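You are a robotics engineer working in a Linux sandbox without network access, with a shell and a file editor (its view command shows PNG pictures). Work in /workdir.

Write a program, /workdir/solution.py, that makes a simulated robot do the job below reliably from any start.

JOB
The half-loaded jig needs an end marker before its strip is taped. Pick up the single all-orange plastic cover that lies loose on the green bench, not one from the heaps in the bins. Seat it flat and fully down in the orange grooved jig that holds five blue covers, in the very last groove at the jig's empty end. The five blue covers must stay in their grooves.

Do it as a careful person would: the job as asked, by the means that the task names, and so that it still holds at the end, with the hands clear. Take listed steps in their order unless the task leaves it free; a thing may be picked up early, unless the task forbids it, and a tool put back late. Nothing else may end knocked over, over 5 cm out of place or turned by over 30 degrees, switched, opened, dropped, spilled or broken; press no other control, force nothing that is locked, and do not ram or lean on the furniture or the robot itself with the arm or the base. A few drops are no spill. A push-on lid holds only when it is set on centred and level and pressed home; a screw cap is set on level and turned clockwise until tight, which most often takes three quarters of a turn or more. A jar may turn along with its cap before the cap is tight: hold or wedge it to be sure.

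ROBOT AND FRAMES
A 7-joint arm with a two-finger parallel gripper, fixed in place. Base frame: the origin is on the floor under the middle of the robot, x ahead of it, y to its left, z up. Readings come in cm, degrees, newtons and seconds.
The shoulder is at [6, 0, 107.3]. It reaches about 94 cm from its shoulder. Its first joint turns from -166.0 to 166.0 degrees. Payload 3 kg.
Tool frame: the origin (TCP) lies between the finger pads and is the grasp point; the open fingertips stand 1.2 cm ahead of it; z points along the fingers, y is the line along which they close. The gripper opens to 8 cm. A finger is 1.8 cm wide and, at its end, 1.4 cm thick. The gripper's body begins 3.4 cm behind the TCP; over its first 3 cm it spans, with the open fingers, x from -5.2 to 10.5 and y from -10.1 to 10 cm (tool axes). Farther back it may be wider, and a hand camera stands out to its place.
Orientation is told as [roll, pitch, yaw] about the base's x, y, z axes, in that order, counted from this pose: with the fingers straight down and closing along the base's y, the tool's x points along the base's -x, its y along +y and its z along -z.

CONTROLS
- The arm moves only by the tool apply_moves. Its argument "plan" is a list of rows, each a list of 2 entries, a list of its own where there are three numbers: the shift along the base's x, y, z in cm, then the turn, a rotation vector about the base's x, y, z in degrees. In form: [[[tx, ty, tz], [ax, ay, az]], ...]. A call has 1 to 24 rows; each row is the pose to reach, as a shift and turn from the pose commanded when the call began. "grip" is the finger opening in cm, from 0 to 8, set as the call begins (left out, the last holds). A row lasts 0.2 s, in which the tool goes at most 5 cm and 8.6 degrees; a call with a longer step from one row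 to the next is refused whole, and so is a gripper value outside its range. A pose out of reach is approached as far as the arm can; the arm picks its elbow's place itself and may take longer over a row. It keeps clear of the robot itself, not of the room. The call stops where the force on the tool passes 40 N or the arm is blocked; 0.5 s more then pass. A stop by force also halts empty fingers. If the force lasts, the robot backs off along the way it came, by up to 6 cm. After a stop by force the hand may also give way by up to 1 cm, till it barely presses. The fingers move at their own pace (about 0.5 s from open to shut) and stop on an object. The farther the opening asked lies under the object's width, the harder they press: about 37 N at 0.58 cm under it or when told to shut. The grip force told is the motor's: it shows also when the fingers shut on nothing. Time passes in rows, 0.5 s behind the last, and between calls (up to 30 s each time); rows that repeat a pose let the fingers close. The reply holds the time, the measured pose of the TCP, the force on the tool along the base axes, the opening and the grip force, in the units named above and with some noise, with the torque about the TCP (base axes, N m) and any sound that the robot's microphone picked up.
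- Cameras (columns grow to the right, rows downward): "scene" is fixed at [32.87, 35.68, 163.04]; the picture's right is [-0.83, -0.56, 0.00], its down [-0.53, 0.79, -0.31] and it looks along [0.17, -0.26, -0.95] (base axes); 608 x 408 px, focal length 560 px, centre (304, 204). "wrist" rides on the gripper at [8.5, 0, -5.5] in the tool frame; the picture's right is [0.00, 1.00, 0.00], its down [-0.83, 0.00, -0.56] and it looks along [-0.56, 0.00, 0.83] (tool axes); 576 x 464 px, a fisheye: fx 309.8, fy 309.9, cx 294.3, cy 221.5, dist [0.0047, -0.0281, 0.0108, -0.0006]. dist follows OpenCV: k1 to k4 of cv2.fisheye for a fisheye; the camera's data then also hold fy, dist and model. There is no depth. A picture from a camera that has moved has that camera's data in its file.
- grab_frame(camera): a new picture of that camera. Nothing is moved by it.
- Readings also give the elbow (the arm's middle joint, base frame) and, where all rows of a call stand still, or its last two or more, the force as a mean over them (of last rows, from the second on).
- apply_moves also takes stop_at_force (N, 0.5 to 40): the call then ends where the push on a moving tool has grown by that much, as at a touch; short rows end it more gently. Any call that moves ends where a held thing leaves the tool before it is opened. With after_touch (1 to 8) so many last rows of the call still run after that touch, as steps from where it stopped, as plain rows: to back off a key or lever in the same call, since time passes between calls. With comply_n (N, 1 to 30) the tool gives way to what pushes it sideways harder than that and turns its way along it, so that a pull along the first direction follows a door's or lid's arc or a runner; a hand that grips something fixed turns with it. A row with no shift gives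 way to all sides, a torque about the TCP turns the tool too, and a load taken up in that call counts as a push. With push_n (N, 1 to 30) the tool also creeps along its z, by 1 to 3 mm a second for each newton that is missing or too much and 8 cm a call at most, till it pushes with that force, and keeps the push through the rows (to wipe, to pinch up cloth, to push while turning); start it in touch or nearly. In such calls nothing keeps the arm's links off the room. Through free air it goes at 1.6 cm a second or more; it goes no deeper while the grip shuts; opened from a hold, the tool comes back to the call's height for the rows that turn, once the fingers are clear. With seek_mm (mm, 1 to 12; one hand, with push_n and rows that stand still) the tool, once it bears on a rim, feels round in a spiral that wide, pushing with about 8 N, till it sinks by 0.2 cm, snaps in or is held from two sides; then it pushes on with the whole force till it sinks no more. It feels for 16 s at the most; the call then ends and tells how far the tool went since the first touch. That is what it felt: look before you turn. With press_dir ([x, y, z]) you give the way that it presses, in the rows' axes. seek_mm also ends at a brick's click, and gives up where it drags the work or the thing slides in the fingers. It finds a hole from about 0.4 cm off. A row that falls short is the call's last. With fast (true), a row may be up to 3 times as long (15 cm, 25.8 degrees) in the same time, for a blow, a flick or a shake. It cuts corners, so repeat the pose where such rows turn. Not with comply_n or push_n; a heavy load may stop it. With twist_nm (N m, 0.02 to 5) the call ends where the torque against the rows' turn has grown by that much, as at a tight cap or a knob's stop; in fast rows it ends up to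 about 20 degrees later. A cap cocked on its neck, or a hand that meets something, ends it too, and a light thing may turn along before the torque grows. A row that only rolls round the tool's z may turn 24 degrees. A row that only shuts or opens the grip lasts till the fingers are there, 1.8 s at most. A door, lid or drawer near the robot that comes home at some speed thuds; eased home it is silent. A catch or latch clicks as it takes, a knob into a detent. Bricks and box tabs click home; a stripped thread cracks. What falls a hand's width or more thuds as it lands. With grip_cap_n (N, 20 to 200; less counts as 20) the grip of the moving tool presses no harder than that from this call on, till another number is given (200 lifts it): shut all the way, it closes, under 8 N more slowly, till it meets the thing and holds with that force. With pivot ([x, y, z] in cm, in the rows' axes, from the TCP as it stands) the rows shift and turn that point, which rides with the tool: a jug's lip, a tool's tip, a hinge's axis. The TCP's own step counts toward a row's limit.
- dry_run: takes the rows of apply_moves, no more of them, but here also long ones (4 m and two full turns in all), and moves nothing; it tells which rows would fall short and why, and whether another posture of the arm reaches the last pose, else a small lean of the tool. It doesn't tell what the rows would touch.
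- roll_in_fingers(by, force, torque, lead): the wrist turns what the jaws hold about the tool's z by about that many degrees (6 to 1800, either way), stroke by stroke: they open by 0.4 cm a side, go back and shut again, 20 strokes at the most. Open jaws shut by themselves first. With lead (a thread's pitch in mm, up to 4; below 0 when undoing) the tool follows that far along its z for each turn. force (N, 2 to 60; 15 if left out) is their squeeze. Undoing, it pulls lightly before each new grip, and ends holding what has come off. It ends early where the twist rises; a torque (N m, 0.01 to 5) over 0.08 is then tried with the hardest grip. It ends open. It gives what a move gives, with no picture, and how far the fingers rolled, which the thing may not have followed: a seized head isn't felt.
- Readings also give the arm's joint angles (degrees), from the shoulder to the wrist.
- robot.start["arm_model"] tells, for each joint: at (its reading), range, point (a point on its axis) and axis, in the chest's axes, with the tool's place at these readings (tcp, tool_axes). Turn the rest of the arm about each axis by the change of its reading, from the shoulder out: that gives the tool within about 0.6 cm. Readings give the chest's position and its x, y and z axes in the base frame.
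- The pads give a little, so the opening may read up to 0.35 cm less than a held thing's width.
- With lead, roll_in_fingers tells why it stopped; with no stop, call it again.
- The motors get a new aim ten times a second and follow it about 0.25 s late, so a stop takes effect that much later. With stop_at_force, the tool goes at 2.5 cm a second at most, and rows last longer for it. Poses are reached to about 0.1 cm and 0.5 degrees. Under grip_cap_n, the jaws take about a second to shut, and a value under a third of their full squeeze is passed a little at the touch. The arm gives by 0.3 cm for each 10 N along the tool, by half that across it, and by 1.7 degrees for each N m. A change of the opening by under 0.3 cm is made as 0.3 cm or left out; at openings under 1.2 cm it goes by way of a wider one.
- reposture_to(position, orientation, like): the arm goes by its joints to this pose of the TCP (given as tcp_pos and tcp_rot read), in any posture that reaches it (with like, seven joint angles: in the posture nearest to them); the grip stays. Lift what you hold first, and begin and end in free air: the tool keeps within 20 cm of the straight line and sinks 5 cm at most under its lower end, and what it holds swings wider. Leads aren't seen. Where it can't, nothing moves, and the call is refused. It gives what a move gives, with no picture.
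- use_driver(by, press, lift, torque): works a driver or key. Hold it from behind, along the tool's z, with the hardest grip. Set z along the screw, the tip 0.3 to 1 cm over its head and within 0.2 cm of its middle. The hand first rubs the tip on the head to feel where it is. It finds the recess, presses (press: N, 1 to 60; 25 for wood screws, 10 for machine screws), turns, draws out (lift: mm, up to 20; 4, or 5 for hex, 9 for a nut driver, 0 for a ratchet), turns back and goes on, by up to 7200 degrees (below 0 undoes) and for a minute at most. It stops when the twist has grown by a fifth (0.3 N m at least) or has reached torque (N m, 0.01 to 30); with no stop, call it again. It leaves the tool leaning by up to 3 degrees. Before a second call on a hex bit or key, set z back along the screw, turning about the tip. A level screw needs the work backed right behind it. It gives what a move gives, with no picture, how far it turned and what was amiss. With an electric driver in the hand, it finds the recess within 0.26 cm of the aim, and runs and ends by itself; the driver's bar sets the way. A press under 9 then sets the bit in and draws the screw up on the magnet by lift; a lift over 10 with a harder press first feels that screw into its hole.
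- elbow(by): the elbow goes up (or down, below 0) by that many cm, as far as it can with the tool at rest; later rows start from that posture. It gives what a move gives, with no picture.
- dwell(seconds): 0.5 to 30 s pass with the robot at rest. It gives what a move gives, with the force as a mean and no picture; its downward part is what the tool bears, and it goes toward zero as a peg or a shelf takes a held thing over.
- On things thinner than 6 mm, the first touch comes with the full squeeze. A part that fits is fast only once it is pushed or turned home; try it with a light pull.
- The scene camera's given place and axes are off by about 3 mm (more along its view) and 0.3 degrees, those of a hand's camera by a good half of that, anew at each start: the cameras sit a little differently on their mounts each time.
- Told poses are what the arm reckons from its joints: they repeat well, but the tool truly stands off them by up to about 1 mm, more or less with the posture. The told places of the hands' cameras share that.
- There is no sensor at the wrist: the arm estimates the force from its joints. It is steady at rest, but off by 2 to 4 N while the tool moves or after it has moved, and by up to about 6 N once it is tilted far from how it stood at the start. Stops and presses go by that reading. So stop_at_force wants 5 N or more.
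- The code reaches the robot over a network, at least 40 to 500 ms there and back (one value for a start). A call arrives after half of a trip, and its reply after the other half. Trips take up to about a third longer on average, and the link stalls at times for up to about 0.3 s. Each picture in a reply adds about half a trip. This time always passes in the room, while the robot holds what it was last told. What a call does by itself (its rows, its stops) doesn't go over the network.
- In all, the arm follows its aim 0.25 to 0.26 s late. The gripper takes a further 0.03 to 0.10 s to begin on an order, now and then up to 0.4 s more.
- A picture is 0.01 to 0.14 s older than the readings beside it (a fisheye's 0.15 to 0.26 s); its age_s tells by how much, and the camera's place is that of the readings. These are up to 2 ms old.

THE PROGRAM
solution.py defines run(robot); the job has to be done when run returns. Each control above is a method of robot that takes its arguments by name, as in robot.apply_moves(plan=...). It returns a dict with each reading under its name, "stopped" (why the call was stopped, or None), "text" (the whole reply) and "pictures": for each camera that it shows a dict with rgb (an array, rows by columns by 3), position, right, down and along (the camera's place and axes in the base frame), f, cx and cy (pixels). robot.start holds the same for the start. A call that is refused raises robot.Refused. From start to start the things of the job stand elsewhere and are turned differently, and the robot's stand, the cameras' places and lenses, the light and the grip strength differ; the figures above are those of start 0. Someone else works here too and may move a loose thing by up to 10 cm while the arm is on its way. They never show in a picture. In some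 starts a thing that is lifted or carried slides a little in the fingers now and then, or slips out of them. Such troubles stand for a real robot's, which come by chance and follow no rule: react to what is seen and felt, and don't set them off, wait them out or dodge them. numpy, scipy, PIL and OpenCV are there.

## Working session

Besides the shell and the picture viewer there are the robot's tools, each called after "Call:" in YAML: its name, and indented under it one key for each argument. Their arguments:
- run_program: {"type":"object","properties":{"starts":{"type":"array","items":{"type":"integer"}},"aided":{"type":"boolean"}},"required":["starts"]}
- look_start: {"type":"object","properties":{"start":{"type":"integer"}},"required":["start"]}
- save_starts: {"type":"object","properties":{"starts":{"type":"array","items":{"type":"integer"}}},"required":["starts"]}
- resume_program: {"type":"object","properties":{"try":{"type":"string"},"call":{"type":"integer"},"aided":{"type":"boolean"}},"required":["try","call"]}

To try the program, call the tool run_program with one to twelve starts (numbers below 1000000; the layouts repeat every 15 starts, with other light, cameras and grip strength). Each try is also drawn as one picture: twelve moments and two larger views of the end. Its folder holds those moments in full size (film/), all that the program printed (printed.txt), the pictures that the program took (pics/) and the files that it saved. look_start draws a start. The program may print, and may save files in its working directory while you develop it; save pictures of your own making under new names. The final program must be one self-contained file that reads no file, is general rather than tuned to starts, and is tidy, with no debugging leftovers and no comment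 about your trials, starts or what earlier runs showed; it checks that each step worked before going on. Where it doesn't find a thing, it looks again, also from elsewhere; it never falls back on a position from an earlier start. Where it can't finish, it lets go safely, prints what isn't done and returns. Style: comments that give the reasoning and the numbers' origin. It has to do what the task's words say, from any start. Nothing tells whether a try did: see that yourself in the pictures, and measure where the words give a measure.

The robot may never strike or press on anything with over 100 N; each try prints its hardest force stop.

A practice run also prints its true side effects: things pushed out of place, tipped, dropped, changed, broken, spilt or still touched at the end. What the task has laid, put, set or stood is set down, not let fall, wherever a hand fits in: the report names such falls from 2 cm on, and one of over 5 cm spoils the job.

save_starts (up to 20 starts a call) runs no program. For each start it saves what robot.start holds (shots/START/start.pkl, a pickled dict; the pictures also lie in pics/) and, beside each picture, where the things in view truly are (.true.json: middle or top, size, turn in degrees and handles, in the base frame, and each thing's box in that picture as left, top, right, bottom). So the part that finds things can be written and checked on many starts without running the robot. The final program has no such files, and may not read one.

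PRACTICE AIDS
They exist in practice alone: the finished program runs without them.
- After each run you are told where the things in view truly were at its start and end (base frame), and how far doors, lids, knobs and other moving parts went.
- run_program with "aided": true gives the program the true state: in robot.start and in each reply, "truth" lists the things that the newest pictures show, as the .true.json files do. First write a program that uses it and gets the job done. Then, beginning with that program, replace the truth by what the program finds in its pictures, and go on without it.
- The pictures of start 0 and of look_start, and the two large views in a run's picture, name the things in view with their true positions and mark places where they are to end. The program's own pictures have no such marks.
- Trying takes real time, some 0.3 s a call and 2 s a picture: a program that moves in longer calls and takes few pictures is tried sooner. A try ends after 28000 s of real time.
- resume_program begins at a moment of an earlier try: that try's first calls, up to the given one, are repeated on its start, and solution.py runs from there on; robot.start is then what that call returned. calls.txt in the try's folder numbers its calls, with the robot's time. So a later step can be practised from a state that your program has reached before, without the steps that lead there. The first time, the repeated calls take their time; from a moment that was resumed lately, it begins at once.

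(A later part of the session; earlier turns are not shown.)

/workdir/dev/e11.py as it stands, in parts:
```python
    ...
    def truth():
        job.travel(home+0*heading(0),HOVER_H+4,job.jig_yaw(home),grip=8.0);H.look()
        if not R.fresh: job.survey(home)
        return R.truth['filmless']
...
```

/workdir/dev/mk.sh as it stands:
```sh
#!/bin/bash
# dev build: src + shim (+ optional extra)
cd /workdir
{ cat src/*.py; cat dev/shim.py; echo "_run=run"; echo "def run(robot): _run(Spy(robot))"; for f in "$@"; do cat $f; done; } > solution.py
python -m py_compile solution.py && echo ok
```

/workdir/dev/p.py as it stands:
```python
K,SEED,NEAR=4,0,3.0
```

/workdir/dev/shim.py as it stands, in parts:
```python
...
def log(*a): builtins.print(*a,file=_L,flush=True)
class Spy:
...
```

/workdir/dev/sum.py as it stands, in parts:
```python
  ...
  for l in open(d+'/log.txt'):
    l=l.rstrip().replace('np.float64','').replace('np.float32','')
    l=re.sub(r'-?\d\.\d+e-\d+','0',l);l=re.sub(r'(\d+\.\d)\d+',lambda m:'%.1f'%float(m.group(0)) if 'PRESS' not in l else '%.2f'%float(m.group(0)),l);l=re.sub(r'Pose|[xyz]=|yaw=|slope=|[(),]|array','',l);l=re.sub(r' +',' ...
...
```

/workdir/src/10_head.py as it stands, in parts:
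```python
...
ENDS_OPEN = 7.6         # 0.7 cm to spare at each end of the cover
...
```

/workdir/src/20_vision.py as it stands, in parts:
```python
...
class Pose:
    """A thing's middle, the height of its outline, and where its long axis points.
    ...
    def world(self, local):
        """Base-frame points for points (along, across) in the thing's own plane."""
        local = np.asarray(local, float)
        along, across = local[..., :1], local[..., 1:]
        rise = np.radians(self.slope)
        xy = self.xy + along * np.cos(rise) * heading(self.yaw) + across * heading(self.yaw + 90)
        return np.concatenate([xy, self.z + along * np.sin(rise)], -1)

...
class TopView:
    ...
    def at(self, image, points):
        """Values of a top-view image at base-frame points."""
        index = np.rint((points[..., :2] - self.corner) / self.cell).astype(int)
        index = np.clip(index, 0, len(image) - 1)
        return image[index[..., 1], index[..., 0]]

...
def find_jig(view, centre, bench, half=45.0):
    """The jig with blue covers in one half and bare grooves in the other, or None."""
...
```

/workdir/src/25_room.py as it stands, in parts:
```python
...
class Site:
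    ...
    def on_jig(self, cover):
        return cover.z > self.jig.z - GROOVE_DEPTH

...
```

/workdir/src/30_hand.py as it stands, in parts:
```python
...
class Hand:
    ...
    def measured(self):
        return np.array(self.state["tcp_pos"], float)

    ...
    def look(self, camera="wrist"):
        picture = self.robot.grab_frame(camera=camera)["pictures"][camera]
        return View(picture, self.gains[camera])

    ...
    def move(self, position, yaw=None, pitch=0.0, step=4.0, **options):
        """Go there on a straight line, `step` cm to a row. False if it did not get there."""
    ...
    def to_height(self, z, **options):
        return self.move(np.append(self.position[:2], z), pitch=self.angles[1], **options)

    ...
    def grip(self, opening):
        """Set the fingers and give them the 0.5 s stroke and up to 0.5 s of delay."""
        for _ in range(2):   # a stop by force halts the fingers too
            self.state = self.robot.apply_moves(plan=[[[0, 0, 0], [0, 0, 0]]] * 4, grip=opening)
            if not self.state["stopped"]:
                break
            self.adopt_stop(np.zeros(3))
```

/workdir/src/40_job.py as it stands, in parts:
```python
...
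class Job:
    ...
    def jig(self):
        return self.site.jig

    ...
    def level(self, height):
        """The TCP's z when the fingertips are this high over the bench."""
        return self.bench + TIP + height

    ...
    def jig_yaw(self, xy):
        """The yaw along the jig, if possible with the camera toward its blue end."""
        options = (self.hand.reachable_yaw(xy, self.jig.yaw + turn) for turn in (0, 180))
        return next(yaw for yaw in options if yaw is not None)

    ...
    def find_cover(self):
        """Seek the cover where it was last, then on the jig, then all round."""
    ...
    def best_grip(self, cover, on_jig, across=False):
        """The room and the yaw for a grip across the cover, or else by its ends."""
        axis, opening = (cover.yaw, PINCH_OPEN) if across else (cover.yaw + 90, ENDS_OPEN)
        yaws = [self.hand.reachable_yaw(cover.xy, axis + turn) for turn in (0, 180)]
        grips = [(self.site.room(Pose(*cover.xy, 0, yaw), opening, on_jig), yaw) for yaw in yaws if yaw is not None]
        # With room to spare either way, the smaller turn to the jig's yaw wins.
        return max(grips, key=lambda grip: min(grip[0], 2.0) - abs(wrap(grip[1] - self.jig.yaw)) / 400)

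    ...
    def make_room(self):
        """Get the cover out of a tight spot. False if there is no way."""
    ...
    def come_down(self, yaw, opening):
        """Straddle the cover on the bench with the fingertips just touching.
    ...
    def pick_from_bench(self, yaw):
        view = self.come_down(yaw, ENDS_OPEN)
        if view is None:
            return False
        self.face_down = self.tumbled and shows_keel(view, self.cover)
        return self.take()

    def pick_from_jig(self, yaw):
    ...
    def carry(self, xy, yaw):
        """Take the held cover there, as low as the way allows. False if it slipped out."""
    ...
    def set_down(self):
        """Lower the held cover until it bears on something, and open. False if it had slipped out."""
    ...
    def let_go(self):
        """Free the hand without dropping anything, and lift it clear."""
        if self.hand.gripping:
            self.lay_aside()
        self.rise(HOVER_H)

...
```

```bash
cd /workdir; grep -A52 "^  \[56\]" runs/037_start16/log.txt | cut -c1-200 | sed -e 's/np.float64//g' | head -60
```

```text
  [56] look scene T [8.9, 69.2, 76.2] y67 t180 z[76.0, 76.5] rel(-4.9,9.0)
ATTEMPT Pose(x=(9.070390449653122), y=(69.47592464939808), z=(76.3111031187633), yaw=(66.10130904616727), slope=0.0) on_jig False room 1.3990698 156.10130904616
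  [57] t=85 [9.07, 69.34, 88.09] [0.2, 0.0, 156.1] F [-1.4, -0.3, -1.5] w 7.56 0.3 J [100, 39, -15, 92, 12, 51, -76] {'grip': 7.6}  []
  [58] look wrist T [8.9, 69.2, 76.2] y67 t180 z[76.0, 76.5] rel(-4.9,9.0)
   cover Pose(x=(8.986061593055833), y=(69.46693472565704), z=(76.27899460156577), yaw=(66.08818441408846), slope=(-2.2494856497979786e-08))
  [59] t=86 [9.06, 69.34, 88.11] [0.2, 0.0, 156.1] F [-1.4, -0.2, -1.5] w 7.56 0.1 J [100, 39, -15, 92, 12, 51, -76] {}  []
  [60] t=90 [9.03, 69.32, 81.45] [0.2, 0.0, 156.1] F [-0.5, -1.0, -0.9] w 7.56 0.1 J [99, 46, -14, 91, 14, 45, -77] {'stop_at_force': 8.0}  []
  [61] look wrist T [8.9, 69.2, 76.2] y67 t180 z[76.0, 76.5] rel(-4.9,9.0)
   cover Pose(x=(9.02757114346318), y=(69.47680879179178), z=(76.25037469423836), yaw=(66.69500450421693), slope=(-1.9684458812242432e-07))
  [62] t=91 [9.02, 69.32, 81.46] [0.2, 0.0, 156.6] F [-0.4, -0.8, -1.1] w 7.56 0.0 J [99, 46, -14, 91, 14, 45, -77] {}  []
  [63] t=94 [9.03, 69.35, 78.02] [0.2, 0.0, 156.6] F [-1.6, -0.4, -1.1] w 7.56 0.0 J [99, 50, -14, 90, 16, 43, -78] {'stop_at_force': 8.0}  []
  [64] look wrist T [8.9, 69.2, 76.2] y67 t180 z[76.0, 76.5] rel(-4.9,9.0)
   cover Pose(x=(9.004937797734174), y=(69.47742134971642), z=(76.21917922166855), yaw=(66.47586664793258), slope=(-2.474981210082649e-07))
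  [65] t=95 [9.03, 69.34, 78.03] [0.2, 0.0, 156.6] F [-1.5, -0.5, -1.1] w 7.56 0.1 J [99, 50, -14, 90, 16, 43, -78] {}  []
  [66] t=99 [9.0, 69.33, 77.24] [0.0, 0.0, 156.5] F [-1.7, -1.1, 1.8] w 7.56 0.0 J [99, 50, -14, 90, 16, 42, -78] {'stop_at_force': 6.0}  []
  [67] t=101 [9.03, 69.38, 77.24] [0.0, 0.0, 156.5] F [-0.8, -0.4, 0.2] w 7.56 0.2 J [99, 50, -14, 90, 16, 42, -78] {'stop_at_force': 6.0} stopped in row 6: the force on the tool changed by as much a 
  [68] look wrist T [8.9, 69.2, 76.2] y67 t180 z[76.0, 76.5] rel(-4.9,9.0)
   cover Pose(x=(9.037278265702243), y=(69.46437379942743), z=(76.25445871435853), yaw=(66.5885448483448), slope=(-1.552741813901827e-07))
  [69] t=102 [9.04, 69.47, 78.05] [0.3, -0.1, 156.6] F [-1.7, -5.4, 5.1] w 2.48 20.9 J [99, 50, -14, 89, 15, 43, -78] {'grip': 0.0} stopped in row 3: the held thing left the tool; the commande ['heard
  [70] t=104 [9.08, 69.56, 78.06] [0.0, -0.2, 156.6] F [-1.4, -2.2, 4.6] w 2.46 20.6 J [99, 50, -14, 89, 16, 43, -78] {'grip': 0.0}  []
   ASIDE [ 3.04 67.47] 2.46
   ROUTE [2.2, 2.2, 2.2, 2.2, 2.2, 2.2]
  [71] t=106 [9.04, 69.48, 79.02] [-0.5, -0.1, 156.5] F [-1.6, -0.7, -2.8] w 2.42 20.4 J [99, 48, -14, 91, 15, 42, -78] {}  []
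  [72] t=108 [3.08, 67.46, 79.02] [-0.5, -0.1, 156.5] F [-0.6, -0.7, -2.0] w 2.27 21.0 J [104, 45, -13, 96, 14, 40, -72] {}  []
  [73] t=110 [3.09, 67.49, 78.23] [-0.5, -0.1, 156.5] F [-1.2, -0.8, -0.5] w 2.27 21.4 J [105, 46, -14, 96, 15, 39, -73] {'stop_at_force': 8.0} stopped in row 2: the force on the tool changed by as mu
  [74] t=111 [3.09, 67.5, 78.24] [-0.4, -0.1, 156.5] F [-1.2, -1.0, -0.3] w 2.27 20.4 J [105, 46, -13, 96, 15, 39, -73] {'stop_at_force': 6.0} stopped in row 6: the force on the tool changed by as muc
  [75] t=112 [3.08, 67.48, 78.33] [0.1, 0.0, 156.5] F [-1.2, -0.4, -1.5] w 2.25 21.0 J [104, 46, -13, 96, 15, 40, -73] {}  []
  [76] t=114 [3.08, 67.48, 78.34] [0.1, -0.1, 156.5] F [-1.2, -0.4, -1.4] w 7.56 0.1 J [104, 46, -13, 96, 15, 40, -73] {'grip': 7.6}  []
  [77] t=116 [3.12, 67.46, 88.26] [0.1, -0.1, 156.5] F [-0.6, -0.2, -2.6] w 7.56 0.1 J [106, 36, -16, 97, 12, 49, -71] {}  []
  [78] t=117 [3.11, 67.47, 102.27] [-0.1, -0.1, 145.3] F [-1.7, -0.5, -1.7] w 7.98 0.1 J [109, 26, -20, 92, 9, 64, -58] {'grip': 8.0}  []
  [79] look wrist T [4.2, 69.2, 76.2] y51 t180 z[76.0, 76.5] rel(-7.6,12.8)
  [80] look scene T [4.2, 69.2, 76.2] y51 t180 z[76.0, 76.5] rel(-7.6,12.8)
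ATTEMPT Pose(x=(4.42916449086162), y=(69.48618798955602), z=(76.41999999999999), yaw=(50.65632453129217), slope=0.0) on_jig False room 4.035349 140.656324531292
  [81] t=120 [4.52, 69.48, 88.15] [-0.2, 0.1, 140.8] F [-0.5, -0.9, -2.1] w 7.56 0.2 J [106, 39, -17, 92, 14, 51, -58] {'grip': 7.6}  []
  [82] look wrist T [4.2, 69.2, 76.2] y51 t180 z[76.0, 76.5] rel(-7.6,12.8)
   cover Pose(x=(4.385407045451235), y=(69.48480204522856), z=(76.40225886913609), yaw=(50.35204022755655), slope=(1.0884861235733564e-07))
  [83] t=121 [4.41, 69.52, 88.19] [-0.2, 0.1, 140.3] F [-0.2, -0.7, -1.9] w 7.56 0.0 J [106, 39, -18, 92, 14, 51, -57] {}  []
  [84] t=125 [4.41, 69.48, 81.52] [-0.2, 0.1, 140.3] F [-2.0, -0.5, 0.1] w 7.56 0.1 J [105, 46, -16, 91, 16, 45, -58] {'stop_at_force': 8.0}  []
  [85] look wrist T [4.2, 69.2, 76.2] y51 t180 z[76.0, 76.5] rel(-7.6,12.8)
   cover Pose(x=(4.41448687788611), y=(69.46197372437061), z=(76.33313445437787), yaw=(50.63137034799683), slope=(2.4444407575499815e-07))
  [86] t=126 [4.49, 69.46, 81.53] [-0.2, 0.1, 140.3] F [-2.2, -0.6, -0.2] w 7.56 0.1 J [105, 46, -16, 91, 16, 45, -58] {}  []
  [87] t=128 [4.48, 69.47, 78.06] [-0.2, 0.1, 140.3] F [-0.1, 0.8, 0.1] w 7.56 0.0 J [104, 50, -15, 90, 16, 42, -58] {'stop_at_force': 8.0}  []
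  [88] look wrist T [4.2, 69.2, 76.2] y51 t180 z[76.0, 76.5] rel(-7.6,12.8)
   cover Pose(x=(4.3703765500737415), y=(69.45763416546895), z=(76.28099131259698), yaw=(50.472092300992216), slope=(-9.212570764858419e-08))
  [89] t=130 [4.48, 69.47, 78.08] [-0.2, 0.1, 140.3] F [0.0, 0.7, 0.1] w 7.56 0.0 J [104, 50, -15, 90, 16, 42, -58] {}  []
  [90] t=133 [4.44, 69.43, 77.25] [-0.1, 0.0, 140.3] F [-0.6, 0.1, 2.1] w 7.56 0.0 J [104, 50, -14, 90, 16, 42, -58] {'stop_at_force': 6.0}  []
  [91] t=135 [4.47, 69.43, 77.24] [0.0, 0.1, 140.4] F [-0.4, 0.2, 0.9] w 7.56 0.3 J [103, 51, -14, 90, 16, 42, -58] {'stop_at_force': 6.0} stopped in row 5: the force on the tool changed by as much a 
  [92] look wrist T [4.2, 69.2, 76.2] y51 t180 z[76.0, 76.5] rel(-7.6,12.8)
   cover Pose(x=(4.3686135426455674), y=(69.4564988633393), z=(76.25064297144189), yaw=(50.61878109627036), slope=(8.087004273909504e-08))
  [93] t=137 [4.12, 69.58, 78.27] [0.3, -0.3, 140.5] F [-5.6, -5.7, 15.4] w 1.22 21.3 J [103, 50, -14, 89, 16, 43, -58] {'grip': 0.0}  []
   ASIDE [ 4.37037655 69.45763417] 1.22
   ROUTE [2.2]
  [94] t=140 [4.48, 69.46, 79.41] [0.1, 0.0, 140.4] F [-2.2, 0.0, -2.6] w 1.15 21.0 J [104, 48, -14, 90, 16, 44, -58] {}  []
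```

```bash
cd /workdir; cat > dev/e13.py <<'EOF'
def run(robot):
    R=Spy(robot);job=Job(R);H=job.hand;rng=np.random.default_rng(2)
    job.find_jig();home=job.jig.world([18.5,5.0])[:2]
    for _ in range(12):
        job.find_cover()
        if R.truth['filmless']['tilt']>90: break
        on=job.site.on_jig(job.cover);room,yaw=job.best_grip(job.cover,on)
        if room<0 and not on and job.make_room(): job.let_go();continue
        if (job.pick_from_jig(yaw) if on else job.pick_from_bench(yaw)) and job.carry(home,job.jig_yaw(home)):
            H.move(job.at(home,rng.uniform(3,4.5)),pitch=rng.uniform(40,55));H.grip(8)
        job.cover=Pose(*H.position[:2],76,0);job.let_go()
    log('INJECT facedown',R.truth['filmless']['tilt'])
    for dz,ops in VAR:
        for _ in range(4):
            job.find_cover();room,yaw=job.best_grip(job.cover,False)
            if room<0.3 and job.make_room(): job.let_go();continue
            if job.come_down(yaw,ENDS_OPEN): break
            job.let_go()
        t0=R.truth['filmless']['tilt']
        if dz: H.to_height(H.position[2]-dz)
        f0=H.state['contact_force'];m0=H.state['moment']
        for o in ops: H.grip(o)
        a=(H.opening,H.state['gripper_force'],H.state['contact_force'],H.measured[2])
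        H.to_height(job.level(2.3),step=1.0);H.look();c=R.truth['filmless']
        log('RES',dz,ops,'t0',t0,f0,m0,'->',a,'| up',H.opening,H.state['gripper_force'],c['tilt'],c['foot_top_z'])
        if H.gripping: job.set_down()
        else: H.grip(7.6)
        job.let_go()
EOF
echo "VAR=[(0,[5.4]),(.15,[5.4]),(.3,[5.4]),(0,[6.1,5.4]),(.15,[6.1,5.4]),(.3,[6.1,5.4]),(0,[5.4]),(.15,[5.4]),(.3,[5.4])]" > dev/p.py; bash dev/mk.sh dev/p.py dev/e13.py
```

```text
ok
```

Call:
run_program:
  starts: [16,9]
  aided: true

```text
start 16: the program ran to its end; ended at 399 s after 260 calls; force stops 3, the hardest at 40 N; side effects: none; picture: runs/038_start16/film.png
truly, at the start (base frame, cm): filmless cover middle [41.1, 65.8, 76.2], turned 140.0 degrees; tenth groove of jig 2 top [19.1, 68.1, 77.3], turned 55.0 degrees; plastic cover middle [30.1, 60.7, 77.6], turned 55.0 degrees; plastic cover middle [28.9, 61.5, 77.6], turned 55.0 degrees; plastic cover middle [27.7, 62.3, 77.6], turned 55.0 degrees; plastic cover middle [26.3, 63.0, 77.6], turned 55.0 degrees; plastic cover middle [25.3, 64.1, 77.6], turned 55.0 degrees; grooved jig number 2 middle [24.6, 64.3, 76.8], turned 55.0 degrees; plastic cover middle [26.7, 80.6, 82.2], turned -173.0 degrees; plastic cover middle [28.1, 82.4, 84.2], turned 8.0 degrees; plastic cover middle [26.3, 81.5, 82.6], turned 137.0 degrees; plastic cover middle [20.8, 81.6, 81.9], turned -176.0 degrees; plastic cover middle [27.4, 82.9, 83.2], turned -66.0 degrees; plastic cover middle [26.8, 83.4, 83.7], turned -95.0 degrees; plastic cover middle [29.3, 81.9, 81.9], turned -96.0 degrees
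truly, at the end (base frame, cm):

start 9: the program ran to its end; ended at 558 s after 347 calls; force stops 3, the hardest at 40 N; side effects: none; picture: runs/038_start9/film.png
truly, at the start (base frame, cm): filmless cover middle [33.2, 57.5, 76.2], turned 100.0 degrees; tenth groove of jig 2 top [9.1, 58.1, 77.3], turned 55.0 degrees; plastic cover middle [15.3, 54.1, 77.6], turned 55.0 degrees; plastic cover middle [16.3, 53.0, 77.6], turned 55.0 degrees; grooved jig number 2 middle [14.6, 54.3, 76.8], turned 55.0 degrees; plastic cover middle [17.7, 52.3, 77.6], turned 55.0 degrees; plastic cover middle [18.9, 51.5, 77.6], turned 55.0 degrees; plastic cover middle [10.8, 71.6, 81.9], turned -176.0 degrees; plastic cover middle [20.1, 50.7, 77.6], turned 55.0 degrees; plastic cover middle [16.7, 70.6, 82.2], turned -173.0 degrees; plastic cover middle [16.3, 71.5, 82.6], turned 137.0 degrees; plastic cover middle [18.1, 72.4, 84.2], turned 8.0 degrees; plastic cover middle [8.9, 74.0, 82.4], turned 31.0 degrees; plastic cover middle [16.8, 73.4, 83.7], turned -95.0 degrees; plastic cover middle [17.4, 72.9, 83.2], turned -66.0 degrees; plastic cover middle [15.7, 73.8, 82.4], turned 148.0 degrees
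truly, at the end (base frame, cm): filmless cover middle [-3.5, 56.4, 76.2], turned 56.0 degrees; tenth groove of jig 2 top [9.1, 58.1, 77.3], turned 55.0 degrees; plastic cover middle [10.8, 71.6, 81.9], turned -176.0 degrees; grooved jig number 2 middle [14.6, 54.3, 76.8], turned 55.0 degrees; plastic cover middle [15.3, 54.1, 77.6], turned 55.0 degrees; plastic cover middle [8.9, 74.0, 82.4], turned 31.0 degrees; batch ticket pad middle [-22.0, 56.0, 76.4], turned -3.0 degrees; plastic cover middle [8.4, 75.3, 81.9], turned 124.0 degrees; plastic cover middle [16.3, 53.0, 77.6], turned 55.0 degrees; plastic cover middle [17.7, 52.3, 77.6], turned 55.0 degrees; batch ticket pad middle [-21.0, 68.0, 76.4], turned 4.0 degrees; plastic cover middle [16.7, 70.6, 82.2], turned -173.0 degrees; plastic cover middle [16.3, 71.5, 82.6], turned 137.0 degrees; plastic cover middle [18.9, 51.5, 77.6], turned 55.0 degrees; plastic cover middle [11.4, 77.4, 81.9], turned -19.0 degrees; plastic cover middle [15.7, 73.8, 82.4], turned 148.0 degrees
```

```bash
cd /workdir; grep -h -E "RES|INJECT" runs/038_*/log.txt | sed -e 's/np.float64//g'
```

```text
INJECT facedown 180
RES 0 [5.4] t0 180 [-0.8, 0.6, 0.5] [-0.3, -0.11, 0.15] -> (5.4, 0.0, [-0.5, 1.2, -0.8], (77.25)) | up 5.4 0.0 143 [76.0, 80.1]
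RES 0.15 [5.4] t0 143 [-1.2, -1.3, 4.0] [0.02, -0.03, 0.08] -> (6.07, 20.6, [-0.5, -1.0, 0.2], (77.24)) | up 6.07 21.1 178 [78.3, 79.0]
RES 0.3 [5.4] t0 180 [-1.7, -2.1, 3.8] [0.29, 0.14, 0.04] -> (5.42, 0.0, [-1.2, -0.6, 3.9], (77.24)) | up 5.44 0.0 147 [76.0, 79.8]
RES 0 [6.1, 5.4] t0 180 [-0.8, -1.3, -0.5] [0.23, -0.06, 0.11] -> (5.38, 0.0, [-0.8, -0.9, -1.3], (77.24)) | up 5.38 0.1 143 [76.0, 80.1]
RES 0.15 [6.1, 5.4] t0 180 [-1.5, -0.8, 2.6] [-0.14, -0.08, 0.01] -> (5.35, 0.2, [-1.3, -0.2, 2.6], (77.25)) | up 5.35 0.0 143 [76.0, 80.1]
RES 0.3 [6.1, 5.4] t0 180 [-1.1, -1.6, 4.9] [0.18, 0.06, 0.13] -> (6.07, 20.8, [-0.6, -2.6, 6.7], (77.23)) | up 6.09 20.5 180 [78.2, 78.7]
RES 0 [5.4] t0 180 [-1.7, -1.0, -0.1] [0.15, 0.16, -0.03] -> (5.38, 0.0, [-1.5, -1.0, -0.5], (77.24)) | up 5.38 0.1 137 [75.9, 80.5]
RES 0.15 [5.4] t0 180 [-0.8, -2.6, 2.1] [0.21, -0.01, -0.04] -> (6.05, 20.2, [-0.1, -2.7, -1.8], (77.25)) | up 6.07 20.9 174 [78.3, 79.4]
RES 0.3 [5.4] t0 174 [-3.5, -0.7, 5.0] [-0.19, 0.0, 0.13] -> (5.4, 0.1, [-1.8, 1.4, -1.2], (77.23)) | up 5.4 0.0 138 [75.9, 80.5]
INJECT facedown 180
RES 0 [5.4] t0 180 [1.8, 1.2, -0.2] [-0.15, 0.15, 0.06] -> (6.01, 39.7, [1.4, 0.6, -1.4], (77.22)) | up 6.01 40.0 175 [78.3, 79.3]
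RES 0.15 [5.4] t0 180 [5.4, -0.9, 2.8] [0.14, 0.44, 0.11] -> (5.98, 39.7, [4.0, 0.6, -2.0], (77.24)) | up 5.98 40.5 171 [78.4, 79.8]
RES 0.3 [5.4] t0 171 [3.0, 0.7, 5.8] [-0.34, 0.34, -0.01] -> (6.04, 40.6, [2.5, 1.4, 6.4], (77.25)) | up 6.04 40.6 176 [78.2, 79.1]
RES 0 [6.1, 5.4] t0 180 [2.3, 0.1, 1.0] [0.13, 0.21, 0.03] -> (5.98, 38.2, [3.4, 2.3, -1.2], (77.23)) | up 5.98 38.2 170 [78.4, 79.9]
RES 0.15 [6.1, 5.4] t0 170 [1.9, 0.1, 2.1] [-0.08, 0.34, 0.1] -> (5.39, 0.2, [0.4, -0.6, 0.4], (77.26)) | up 5.39 0.1 138 [76.0, 80.5]
RES 0.3 [6.1, 5.4] t0 180 [3.9, -0.7, 7.3] [-0.09, 0.4, 0.06] -> (6.04, 38.8, [2.8, 0.5, 0.1], (77.24)) | up 6.04 39.0 179 [78.3, 78.9]
RES 0 [5.4] t0 180 [1.4, 0.8, 0.4] [0.02, 0.2, 0.07] -> (5.98, 40.1, [1.6, 0.6, -0.7], (77.26)) | up 5.98 40.4 173 [78.3, 79.5]
RES 0.15 [5.4] t0 173 [1.9, 0.4, 2.0] [-0.01, 0.1, -0.01] -> (6.01, 39.8, [2.0, -0.1, -0.4], (77.22)) | up 6.01 40.0 174 [78.3, 79.4]
RES 0.3 [5.4] t0 174 [3.6, -2.5, 4.9] [0.08, 0.23, 0.04] -> (6.01, 40.3, [1.7, 1.7, 3.9], (77.24)) | up 5.46 0.3 145 [76.0, 80.0]
```

```bash
cd /workdir; echo "VAR=[(.5,[5.4]),(.5,[6.1,5.4]),(.5,[6.05]),(.75,[5.4]),(.3,[6.05])]*2" > dev/p.py; sed -i 's/H.to_height(job.level(2.3),step=1.0);H.look()/H.to_height(job.level(2.3),step=1.0);H.move(H.position,H.yaw+15);H.move(H.position,H.yaw-15);H.look()/; s/if H.gripping: job.set_down()/if H.gripping: job.set_down()/' dev/e13.py; bash dev/mk.sh dev/p.py dev/e13.py
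```

```text
ok
```

Call:
run_program:
  starts: [16,9]
  aided: true

```text
start 16: the program ran to its end; ended at 457 s after 305 calls; force stops 2, the hardest at 40 N; side effects: none; picture: runs/039_start16/film.png
truly, at the start (base frame, cm): filmless cover middle [41.1, 65.8, 76.2], turned 140.0 degrees; tenth groove of jig 2 top [19.1, 68.1, 77.3], turned 55.0 degrees; plastic cover middle [30.1, 60.7, 77.6], turned 55.0 degrees; plastic cover middle [28.9, 61.5, 77.6], turned 55.0 degrees; plastic cover middle [27.7, 62.3, 77.6], turned 55.0 degrees; plastic cover middle [26.3, 63.0, 77.6], turned 55.0 degrees; plastic cover middle [25.3, 64.1, 77.6], turned 55.0 degrees; grooved jig number 2 middle [24.6, 64.3, 76.8], turned 55.0 degrees; plastic cover middle [26.7, 80.6, 82.2], turned -173.0 degrees; plastic cover middle [28.1, 82.4, 84.2], turned 8.0 degrees; plastic cover middle [26.3, 81.5, 82.6], turned 137.0 degrees; plastic cover middle [20.8, 81.6, 81.9], turned -176.0 degrees; plastic cover middle [27.4, 82.9, 83.2], turned -66.0 degrees; plastic cover middle [26.8, 83.4, 83.7], turned -95.0 degrees; plastic cover middle [29.3, 81.9, 81.9], turned -96.0 degrees
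truly, at the end (base frame, cm): filmless cover middle [9.8, 68.7, 76.2], turned 48.0 degrees; tenth groove of jig 2 top [19.1, 68.1, 77.3], turned 55.0 degrees; plastic cover middle [20.4, 82.0, 81.9], turned -177.0 degrees; plastic cover middle [18.6, 84.4, 82.4], turned 30.0 degrees; grooved jig number 2 middle [24.6, 64.3, 76.8], turned 55.0 degrees; plastic cover middle [25.3, 64.1, 77.6], turned 55.0 degrees; plastic cover middle [18.1, 85.7, 81.9], turned 122.0 degrees; plastic cover middle [26.3, 63.0, 77.6], turned 55.0 degrees; plastic cover middle [26.3, 80.9, 82.2], turned -174.0 degrees; plastic cover middle [26.0, 81.8, 82.6], turned 136.0 degrees; plastic cover middle [27.7, 62.3, 77.6], turned 55.0 degrees; plastic cover middle [25.4, 84.1, 82.4], turned 147.0 degrees; plastic cover middle [26.5, 83.7, 83.7], turned -96.0 degrees; plastic cover middle [28.9, 61.5, 77.6], turned 55.0 degrees; plastic cover middle [27.0, 83.2, 83.2], turned -67.0 degrees; plastic cover middle [21.2, 87.8, 81.9], turned -21.0 degrees

start 9: the program ran to its end; ended at 524 s after 316 calls; force stops 4, the hardest at 40 N; side effects: reject cover was dropped, not set down; picture: runs/039_start9/film.png
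truly, at the start (base frame, cm): filmless cover middle [33.2, 57.5, 76.2], turned 100.0 degrees; tenth groove of jig 2 top [9.1, 58.1, 77.3], turned 55.0 degrees; plastic cover middle [15.3, 54.1, 77.6], turned 55.0 degrees; plastic cover middle [16.3, 53.0, 77.6], turned 55.0 degrees; grooved jig number 2 middle [14.6, 54.3, 76.8], turned 55.0 degrees; plastic cover middle [17.7, 52.3, 77.6], turned 55.0 degrees; plastic cover middle [18.9, 51.5, 77.6], turned 55.0 degrees; plastic cover middle [10.8, 71.6, 81.9], turned -176.0 degrees; plastic cover middle [20.1, 50.7, 77.6], turned 55.0 degrees; plastic cover middle [16.7, 70.6, 82.2], turned -173.0 degrees; plastic cover middle [16.3, 71.5, 82.6], turned 137.0 degrees; plastic cover middle [18.1, 72.4, 84.2], turned 8.0 degrees; plastic cover middle [8.9, 74.0, 82.4], turned 31.0 degrees; plastic cover middle [16.8, 73.4, 83.7], turned -95.0 degrees; plastic cover middle [17.4, 72.9, 83.2], turned -66.0 degrees; plastic cover middle [15.7, 73.8, 82.4], turned 148.0 degrees
truly, at the end (base frame, cm): filmless cover middle [28.1, 57.8, 76.2], turned 138.0 degrees; tenth groove of jig 2 top [9.1, 58.1, 77.3], turned 55.0 degrees; plastic cover middle [20.1, 50.7, 77.6], turned 55.0 degrees; plastic cover middle [18.9, 51.5, 77.6], turned 55.0 degrees; plastic cover middle [17.7, 52.3, 77.6], turned 55.0 degrees; plastic cover middle [16.3, 53.0, 77.6], turned 55.0 degrees; plastic cover middle [15.3, 54.1, 77.6], turned 55.0 degrees; plastic cover middle [19.3, 71.9, 81.9], turned -96.0 degrees; grooved jig number 2 middle [14.6, 54.3, 76.8], turned 55.0 degrees; plastic cover middle [18.2, 72.5, 84.2], turned 8.0 degrees; plastic cover middle [16.7, 70.7, 82.2], turned -173.0 degrees; plastic cover middle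 [20.2, 73.4, 82.9], turned -129.0 degrees; plastic cover middle [16.3, 71.6, 82.6], turned 137.0 degrees; plastic cover middle [19.3, 73.9, 82.5], turned -159.0 degrees; plastic cover middle [17.4, 73.0, 83.2], turned -67.0 degrees; plastic cover middle [18.3, 74.3, 83.1], turned -67.0 degrees
```

```bash
cd /workdir; grep -h -E "RES|INJECT" runs/039_*/log.txt | sed -e 's/np.float64//g'
```

```text
INJECT facedown 180
RES 0.5 [5.4] t0 180 [-0.5, -2.3, 7.4] [-0.17, -0.08, 0.2] -> (5.33, 0.1, [-1.9, -0.5, 6.2], (77.24)) | up 5.35 0.1 150 [75.9, 79.5]
RES 0.5 [6.1, 5.4] t0 180 [0.4, -2.2, 7.7] [0.01, -0.04, 0.15] -> (5.42, 0.1, [-0.6, -0.5, -1.2], (77.24)) | up 5.42 0.0 180 [76.0, 76.5]
RES 0.5 [6.05] t0 180 [-1.7, -1.7, 8.8] [-0.06, -0.16, 0.15] -> (6.03, 0.0, [-2.5, -1.5, 8.9], (77.23)) | up 6.03 0.0 155 [75.9, 79.0]
RES 0.75 [5.4] t0 180 [-0.6, -3.7, 13.8] [-0.25, 0.06, 0.24] -> (5.44, 0.8, [-0.9, -1.5, 12.6], (77.24)) | up 5.42 0.0 150 [75.9, 79.5]
RES 0.3 [6.05] t0 180 [-0.9, 0.5, 4.5] [-0.12, 0.06, 0.15] -> (6.09, 0.0, [-1.0, 0.1, 4.8], (77.23)) | up 6.09 0.0 149 [76.0, 79.6]
RES 0.5 [5.4] t0 180 [-0.6, -4.6, 11.1] [0.32, -0.6, -0.19] -> (5.42, 0.3, [-0.4, -1.1, 8.2], (77.22)) | up 5.42 0.0 134 [75.9, 80.7]
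RES 0.5 [6.1, 5.4] t0 180 [-1.2, -1.4, 8.2] [-0.13, -0.1, 0.15] -> (5.4, 0.0, [-1.5, -1.1, -1.4], (77.25)) | up 5.4 0.1 180 [76.0, 76.5]
RES 0.5 [6.05] t0 180 [1.1, -3.3, 8.0] [-0.12, 0.24, 0.24] -> (6.09, 1.9, [-0.3, -3.9, 8.7], (77.24)) | up 6.01 0.1 180 [76.0, 76.5]
RES 0.75 [5.4] t0 180 [2.1, -1.4, 12.5] [-0.49, 0.24, 0.04] -> (5.33, 0.1, [0.2, -1.2, 12.0], (77.24)) | up 5.35 0.1 180 [76.0, 76.5]
RES 0.3 [6.05] t0 180 [0.0, -2.0, 5.4] [-0.17, 0.11, 0.16] -> (6.05, 0.1, [-0.5, -0.3, 5.0], (77.24)) | up 6.07 0.1 180 [76.0, 76.5]
INJECT facedown 180
RES 0.5 [5.4] t0 180 [0.3, -3.7, 11.0] [-0.03, 0.42, 0.12] -> (5.42, 0.0, [1.4, -0.3, -0.1], (77.24)) | up 5.42 0.0 135 [75.9, 80.7]
RES 0.5 [6.1, 5.4] t0 180 [0.4, -2.4, 8.4] [-0.23, 0.18, -0.21] -> (6.01, 39.9, [2.3, 1.9, -2.0], (77.21)) | up 5.36 0.1 180 [76.0, 76.5]
RES 0.5 [6.05] t0 180 [0.5, -1.1, 9.6] [0.1, 0.61, 0.11] -> (6.04, 17.0, [0.5, 1.0, 0.4], (77.24)) | up 6.04 17.2 174 [78.3, 79.5]
RES 0.75 [5.4] t0 174 [-1.4, -2.8, 14.1] [-0.1, 0.1, 0.06] -> (6.04, 40.7, [0.9, -1.6, 13.1], (77.24)) | up 6.04 40.3 177 [78.3, 79.1]
RES 0.3 [6.05] t0 177 [0.4, -1.8, 8.2] [-0.36, 0.2, 0.02] -> (6.04, 39.6, [1.5, 0.6, -0.5], (77.23)) | up 6.04 39.2 178 [78.3, 79.0]
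RES 0.5 [5.4] t0 180 [0.7, -1.8, 9.6] [-0.18, 0.16, -0.17] -> (6.04, 39.8, [1.1, 0.8, 7.7], (77.23)) | up 6.04 40.3 180 [78.3, 78.8]
RES 0.5 [6.1, 5.4] t0 180 [-0.6, -4.1, 8.9] [0.22, 0.35, 0.02] -> (6.04, 40.9, [1.1, -1.5, -1.6], (77.23)) | up 6.04 40.6 179 [78.3, 78.9]
RES 0.5 [6.05] t0 180 [1.3, -1.1, 9.4] [-0.11, 0.42, 0.07] -> (6.04, 39.5, [1.4, 1.2, -0.6], (77.22)) | up 6.04 39.6 179 [78.4, 78.9]
RES 0.75 [5.4] t0 179 [-0.6, -5.0, 14.4] [0.32, 0.68, 0.24] -> (6.04, 40.5, [0.9, 0.8, -1.3], (77.23)) | up 6.04 39.7 178 [78.3, 79.0]
RES 0.3 [6.05] t0 178 [0.7, -1.7, 4.8] [0.0, 0.18, 0.05] -> (6.04, 39.3, [1.0, -0.7, -0.2], (77.24)) | up 6.04 38.2 177 [78.3, 79.1]
```

```bash
cd /workdir; python dev/sum.py runs/039_start9 | cut -c1-260 | tail -12; grep -B22 -m3 "^RES" runs/039_start16/log.txt | cut -c1-180 | tail -24; tail -30 runs/039_start9/log.txt | cut -c1-200; cat dev/g2.py
```

```text
== runs/039_start9
 ROUTE [1.0 1.0 1.0 1.0 1.0 1.0 1.0 1.0 1.0 1.0 1.0 1.0 1.0  ; [22] t=36 [28.4 57.9 78.2 stopped in row 7: the held thing left the tool; the commande [] ;
INJECT facedown 180 ;BLOCKED ;BLOCKED ; [65] t=104 [26.5 59.2 77.2 stopped in row 1: the force on the tool passed its limit at [] ;RES 0.5 [5.4] t0 180 [0.3 -3.7 11.0] [-0.0 0.4 0.1] -> 5.4 0 ; [89] t=142 [27.6

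--
  [93] look scene T [9.2, 68.4, 76.2] y54 t180 z[76.0, 76.5] rel(-5.4,8.3)
  [94] t=148 [9.24, 68.7, 88.2] [-0.3, 0.2, 143.7] F [-1.1, -0.9, -0.3] w 7.6 0.0 J [85, 37, 2, 94, -2, 49, -55] {'grip': 7.6}  []
  [95] look wrist T [9.2, 68.4, 76.2] y54 t180 z[76.0, 76.5] rel(-5.4,8.3)
   cover Pose(x=np.float64(9.325158781206495), y=np.float64(68.65373050421306), z=np.float64(76.3714199300396), yaw=np.float64(53.50946833287935), slope=np.float64(-6.5109766694556
  [96] t=149 [9.35, 68.69, 88.22] [-0.3, 0.2, 143.7] F [-1.1, -0.8, -0.2] w 7.6 0.1 J [85, 37, 2, 94, -2, 49, -55] {}  []
  [97] t=152 [9.31, 68.64, 81.49] [-0.3, 0.2, 143.7] F [-0.5, -0.6, -1.0] w 7.6 0.1 J [86, 43, 2, 94, -2, 43, -55] {'stop_at_force': 8.0}  []
  [98] look wrist T [9.2, 68.4, 76.2] y54 t180 z[76.0, 76.5] rel(-5.4,8.3)
   cover Pose(x=np.float64(9.3064513733906), y=np.float64(68.64063355244602), z=np.float64(76.31108109199725), yaw=np.float64(53.79622665476869), slope=np.float64(2.982089314699946
  [99] t=154 [9.31, 68.64, 81.5] [-0.3, 0.2, 143.7] F [-0.6, -0.6, -1.0] w 7.6 0.1 J [86, 43, 2, 94, -2, 43, -55] {}  []
  [100] t=156 [9.31, 68.61, 78.14] [-0.3, 0.2, 143.7] F [-2.3, 0.0, -0.1] w 7.6 0.0 J [86, 47, 2, 93, -2, 40, -55] {'stop_at_force': 8.0}  []
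  [101] look wrist T [9.2, 68.4, 76.2] y54 t180 z[76.0, 76.5] rel(-5.4,8.3)
   cover Pose(x=np.float64(9.288952806604303), y=np.float64(68.69826568112916), z=np.float64(76.28938260161792), yaw=np.float64(54.052357281400134), slope=np.float64(-5.31065013833
  [102] t=157 [9.28, 68.68, 78.06] [-0.3, 0.2, 144.2] F [-2.2, 0.3, -0.5] w 7.6 0.2 J [86, 47, 2, 92, -3, 40, -55] {}  []
  [103] t=161 [9.29, 68.72, 77.26] [-0.2, 0.2, 144.2] F [-2.3, -0.9, 0.1] w 7.6 0.2 J [86, 48, 2, 92, -3, 40, -55] {'stop_at_force': 6.0} stopped in row 16: the force on the tool c
  [104] look wrist T [9.2, 68.4, 76.2] y54 t180 z[76.0, 76.5] rel(-5.4,8.3)
   cover Pose(x=np.float64(9.292675029259454), y=np.float64(68.68663085922819), z=np.float64(76.27753911052714), yaw=np.float64(53.91448286426537), slope=np.float64(8.9570935570911
  [105] t=163 [9.31, 68.77, 77.23] [0.0, 0.0, 144.3] F [-1.7, -1.7, 8.8] w 7.62 0.7 J [85, 48, 2, 92, -2, 40, -56] {}  []
  [106] t=164 [9.29, 68.81, 77.23] [0.0, 0.0, 144.3] F [-2.5, -1.5, 8.9] w 6.03 0.0 J [85, 48, 2, 92, -2, 40, -56] {'grip': 6.05}  []
  [107] t=166 [9.25, 68.68, 79.52] [0.0, 0.0, 144.3] F [-2.7, -1.6, -2.2] w 6.03 0.0 J [85, 46, 3, 93, -3, 42, -55] {}  []
  [108] t=167 [9.33, 68.67, 79.52] [0.0, -0.3, 159.0] F [-1.4, -1.1, -1.6] w 6.03 0.1 J [82, 46, 6, 93, -6, 42, -68] {}  []
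  [109] t=168 [9.28, 68.66, 79.52] [0.0, -0.3, 144.2] F [-2.2, -0.4, -1.1] w 6.03 0.0 J [84, 46, 3, 93, -3, 41, -55] {}  []
  [110] look wrist T [9.5, 68.7, 77.4] y50 t155 z[75.9, 79.0] rel(-5.0,8.2)
RES 0.5 [6.05] t0 180 [-1.7, -1.7, 8.8] [-0.06, -0.16, 0.15] -> (6.03, 0.0, [-2.5, -1.5, 8.9], np.float64(77.23)) | up 6.03 0.0 155 [75.9, 79.0]
  [292] t=484 [27.86, 57.71, 88.24] [-0.1, 0.0, -131.1] F [1.7, 1.0, -1.0] w 7.6 0.1 J [54, 27, 16, 112, -11, 42, -153] {'grip': 7.6}  []
  [293] look wrist T(old) [27.9, 57.9, 78.6] y139 t178 z[78.3, 79.0] rel(10.6,-15.5)
   cover Pose(x=np.float64(27.95696170596752), y=np.float64(57.70835620782269), z=np.float64(76.40659562240548), yaw=np.float64(138.124027267666), slope=np.float64(1.1854514768896019e-07))
  [294] t=486 [27.98, 57.73, 88.26] [-0.1, 0.0, -131.7] F [0.8, 1.3, 0.5] w 7.6 0.1 J [54, 27, 16, 112, -11, 42, -152] {}  []
  [295] t=490 [28.03, 57.69, 81.52] [-0.1, 0.0, -131.7] F [2.3, 0.3, -1.6] w 7.6 0.2 J [55, 35, 15, 112, -14, 36, -150] {'stop_at_force': 8.0}  []
  [296] look wrist T(old) [27.9, 57.9, 78.6] y139 t178 z[78.3, 79.0] rel(10.6,-15.5)
   cover Pose(x=np.float64(27.935949544362312), y=np.float64(57.713586948787274), z=np.float64(76.35914801441145), yaw=np.float64(138.53879408211503), slope=np.float64(-2.1050286389250736e-07))
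  [297] t=492 [28.04, 57.68, 81.52] [-0.1, 0.0, -131.2] F [3.1, -0.6, -1.1] w 7.6 0.1 J [54, 35, 15, 112, -14, 36, -150] {}  []
  [298] t=494 [27.98, 57.73, 78.16] [-0.1, 0.0, -131.2] F [1.1, -0.5, -0.2] w 7.6 0.1 J [56, 39, 13, 110, -14, 32, -150] {'stop_at_force': 8.0}  []
  [299] look wrist T(old) [27.9, 57.9, 78.6] y139 t178 z[78.3, 79.0] rel(10.6,-15.5)
   cover Pose(x=np.float64(27.945747894259313), y=np.float64(57.72753638853313), z=np.float64(76.32611068858108), yaw=np.float64(138.27097333397097), slope=np.float64(-1.407285497102915e-07))
  [300] t=496 [27.98, 57.73, 78.16] [-0.1, 0.0, -131.7] F [1.0, 1.0, -0.7] w 7.6 0.2 J [56, 39, 12, 110, -14, 32, -150] {}  []
  [301] t=500 [27.98, 57.73, 77.27] [-0.1, 0.0, -131.7] F [1.1, -1.5, -1.1] w 7.6 0.1 J [57, 40, 12, 110, -15, 32, -150] {'stop_at_force': 6.0}  []
  [302] t=502 [27.97, 57.73, 77.24] [0.0, 0.0, -131.7] F [1.5, -1.4, 0.3] w 7.6 0.1 J [57, 40, 12, 110, -15, 32, -149] {'stop_at_force': 6.0} stopped in row 6: the force on the tool changed by as much
  [303] look wrist T(old) [27.9, 57.9, 78.6] y139 t178 z[78.3, 79.0] rel(10.6,-15.5)
   cover Pose(x=np.float64(27.952419849624956), y=np.float64(57.715431998716724), z=np.float64(76.31041063216554), yaw=np.float64(138.44095620113836), slope=np.float64(-9.417528596183386e-08))
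  [304] t=503 [27.96, 57.78, 77.24] [0.0, 0.0, -131.8] F [0.7, -1.7, 4.8] w 7.6 0.1 J [57, 40, 12, 110, -15, 32, -149] {}  []
  [305] t=505 [28.07, 57.76, 77.24] [0.0, 0.1, -131.8] F [0.9, -0.7, -0.2] w 6.04 39.7 J [57, 40, 12, 110, -15, 32, -149] {'grip': 6.05} stopped in row 3: the held thing left the tool; the commande []
  [306] t=507 [28.06, 57.78, 77.24] [0.0, 0.1, -131.8] F [1.0, -0.7, -0.2] w 6.04 39.3 J [57, 40, 12, 110, -15, 32, -149] {'grip': 6.05}  []
  [307] t=508 [28.06, 57.77, 79.47] [0.0, 0.1, -131.8] F [0.9, 0.6, -2.2] w 6.04 39.5 J [56, 37, 13, 111, -15, 34, -150] {}  []
  [308] t=510 [28.1, 57.82, 79.46] [0.1, 0.2, -117.0] F [5.0, 0.0, -2.1] w 6.04 39.1 J [53, 38, 16, 111, -18, 34, -162] {}  []
  [309] t=511 [28.04, 57.78, 79.49] [0.0, 0.2, -131.7] F [1.9, -1.0, -1.9] w 6.04 38.2 J [55, 37, 14, 111, -16, 34, -149] {}  []
  [310] look wrist T [28.0, 57.8, 78.7] y138 t177 z[78.3, 79.1] rel(10.6,-15.7)
RES 0.3 [6.05] t0 178 [0.7, -1.7, 4.8] [0.0, 0.18, 0.05] -> (6.04, 39.3, [1.0, -0.7, -0.2], np.float64(77.24)) | up 6.04 38.2 177 [78.3, 79.1]
  [311] t=513 [28.09, 57.81, 78.2] [0.0, 0.2, -131.7] F [1.1, 0.7, -0.1] w 6.04 38.7 J [55, 39, 14, 110, -16, 33, -149] {'stop_at_force': 8.0}  []
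  [312] t=518 [28.07, 57.79, 77.26] [0.0, 0.2, -131.7] F [0.9, 0.5, -0.4] w 6.04 38.9 J [56, 40, 12, 110, -15, 32, -149] {'stop_at_force': 6.0}  []
  [313] t=519 [28.07, 57.82, 77.23] [0.0, 0.1, -131.7] F [0.5, -0.3, -0.1] w 6.04 38.3 J [56, 40, 12, 110, -15, 32, -149] {'stop_at_force': 6.0} stopped in row 4: the force on the tool changed by as m
  [314] t=520 [28.07, 57.81, 77.33] [0.0, 0.2, -131.7] F [1.1, -0.4, -0.5] w 6.04 38.7 J [56, 40, 12, 110, -15, 32, -149] {}  []
  [315] t=522 [28.07, 57.81, 77.33] [0.0, 0.2, -131.7] F [1.1, -0.3, -0.5] w 7.63 0.0 J [56, 40, 12, 110, -15, 32, -149] {'grip': 7.6}  []
  [316] t=524 [28.05, 57.79, 88.27] [0.0, 0.2, -131.7] F [2.6, 0.0, -0.8] w 7.63 0.2 J [52, 27, 18, 112, -12, 42, -151] {}  []
from m1 import *
import sys
ims=[]
for a in sys.argv[1:]:
    run,n=a.split(':');v,T=frame(run,int(n));im=v.rgb.clip(0,255).astype(np.uint8)[...,::-1].copy()
    im=cv2.resize(im,(576,464));cv2.putText(im,a,(5,20),0,.6,(0,255,255),2);ims.append(im)
while len(ims)%3: ims.append(ims[0]*0)
cv2.imwrite('o.png',np.vstack([np.hstack(ims[i:i+3]) for i in range(0,len(ims),3)]))
```

```bash
cd /workdir/dev; python g2.py 039_start16:104 039_start16:110 039_start9:303 039_start9:310 038_start16:68 039_start16:101
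```

```text
Traceback (most recent call last):
  File "/workdir/dev/g2.py", line 5, in <module>
    run,n=a.split(':');v,T=frame(run,int(n));im=v.rgb.clip(0,255).astype(np.uint8)[...,::-1].copy()
                           ~~~~~^^^^^^^^^^^^
  File "/workdir/dev/m1.py", line 10, in frame
    r=pickle.load(open(f'../runs/{run}/f{n:03d}.pkl','rb'));i=int(run.split('start')[1])
                  ~~~~^^^^^^^^^^^^^^^^^^^^^^^^^^^^^^^^^^^^
FileNotFoundError: [Errno 2] No such file or directory: '../runs/038_start16/f068.pkl'
```

View /workdir/dev/o.png

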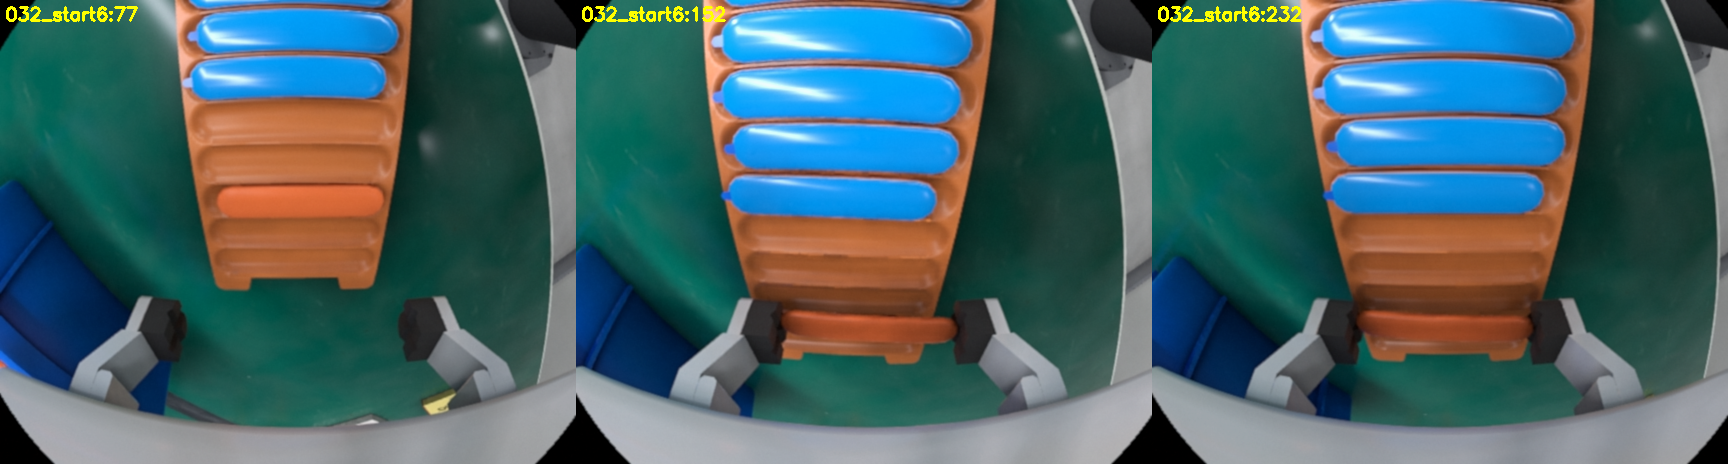

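```bash
cd /workdir/dev; rm o.png; python g2.py 039_start16:104 039_start16:110 039_start9:303 039_start9:310 037_start16:68 039_start16:101
```

```text
(no output)
```

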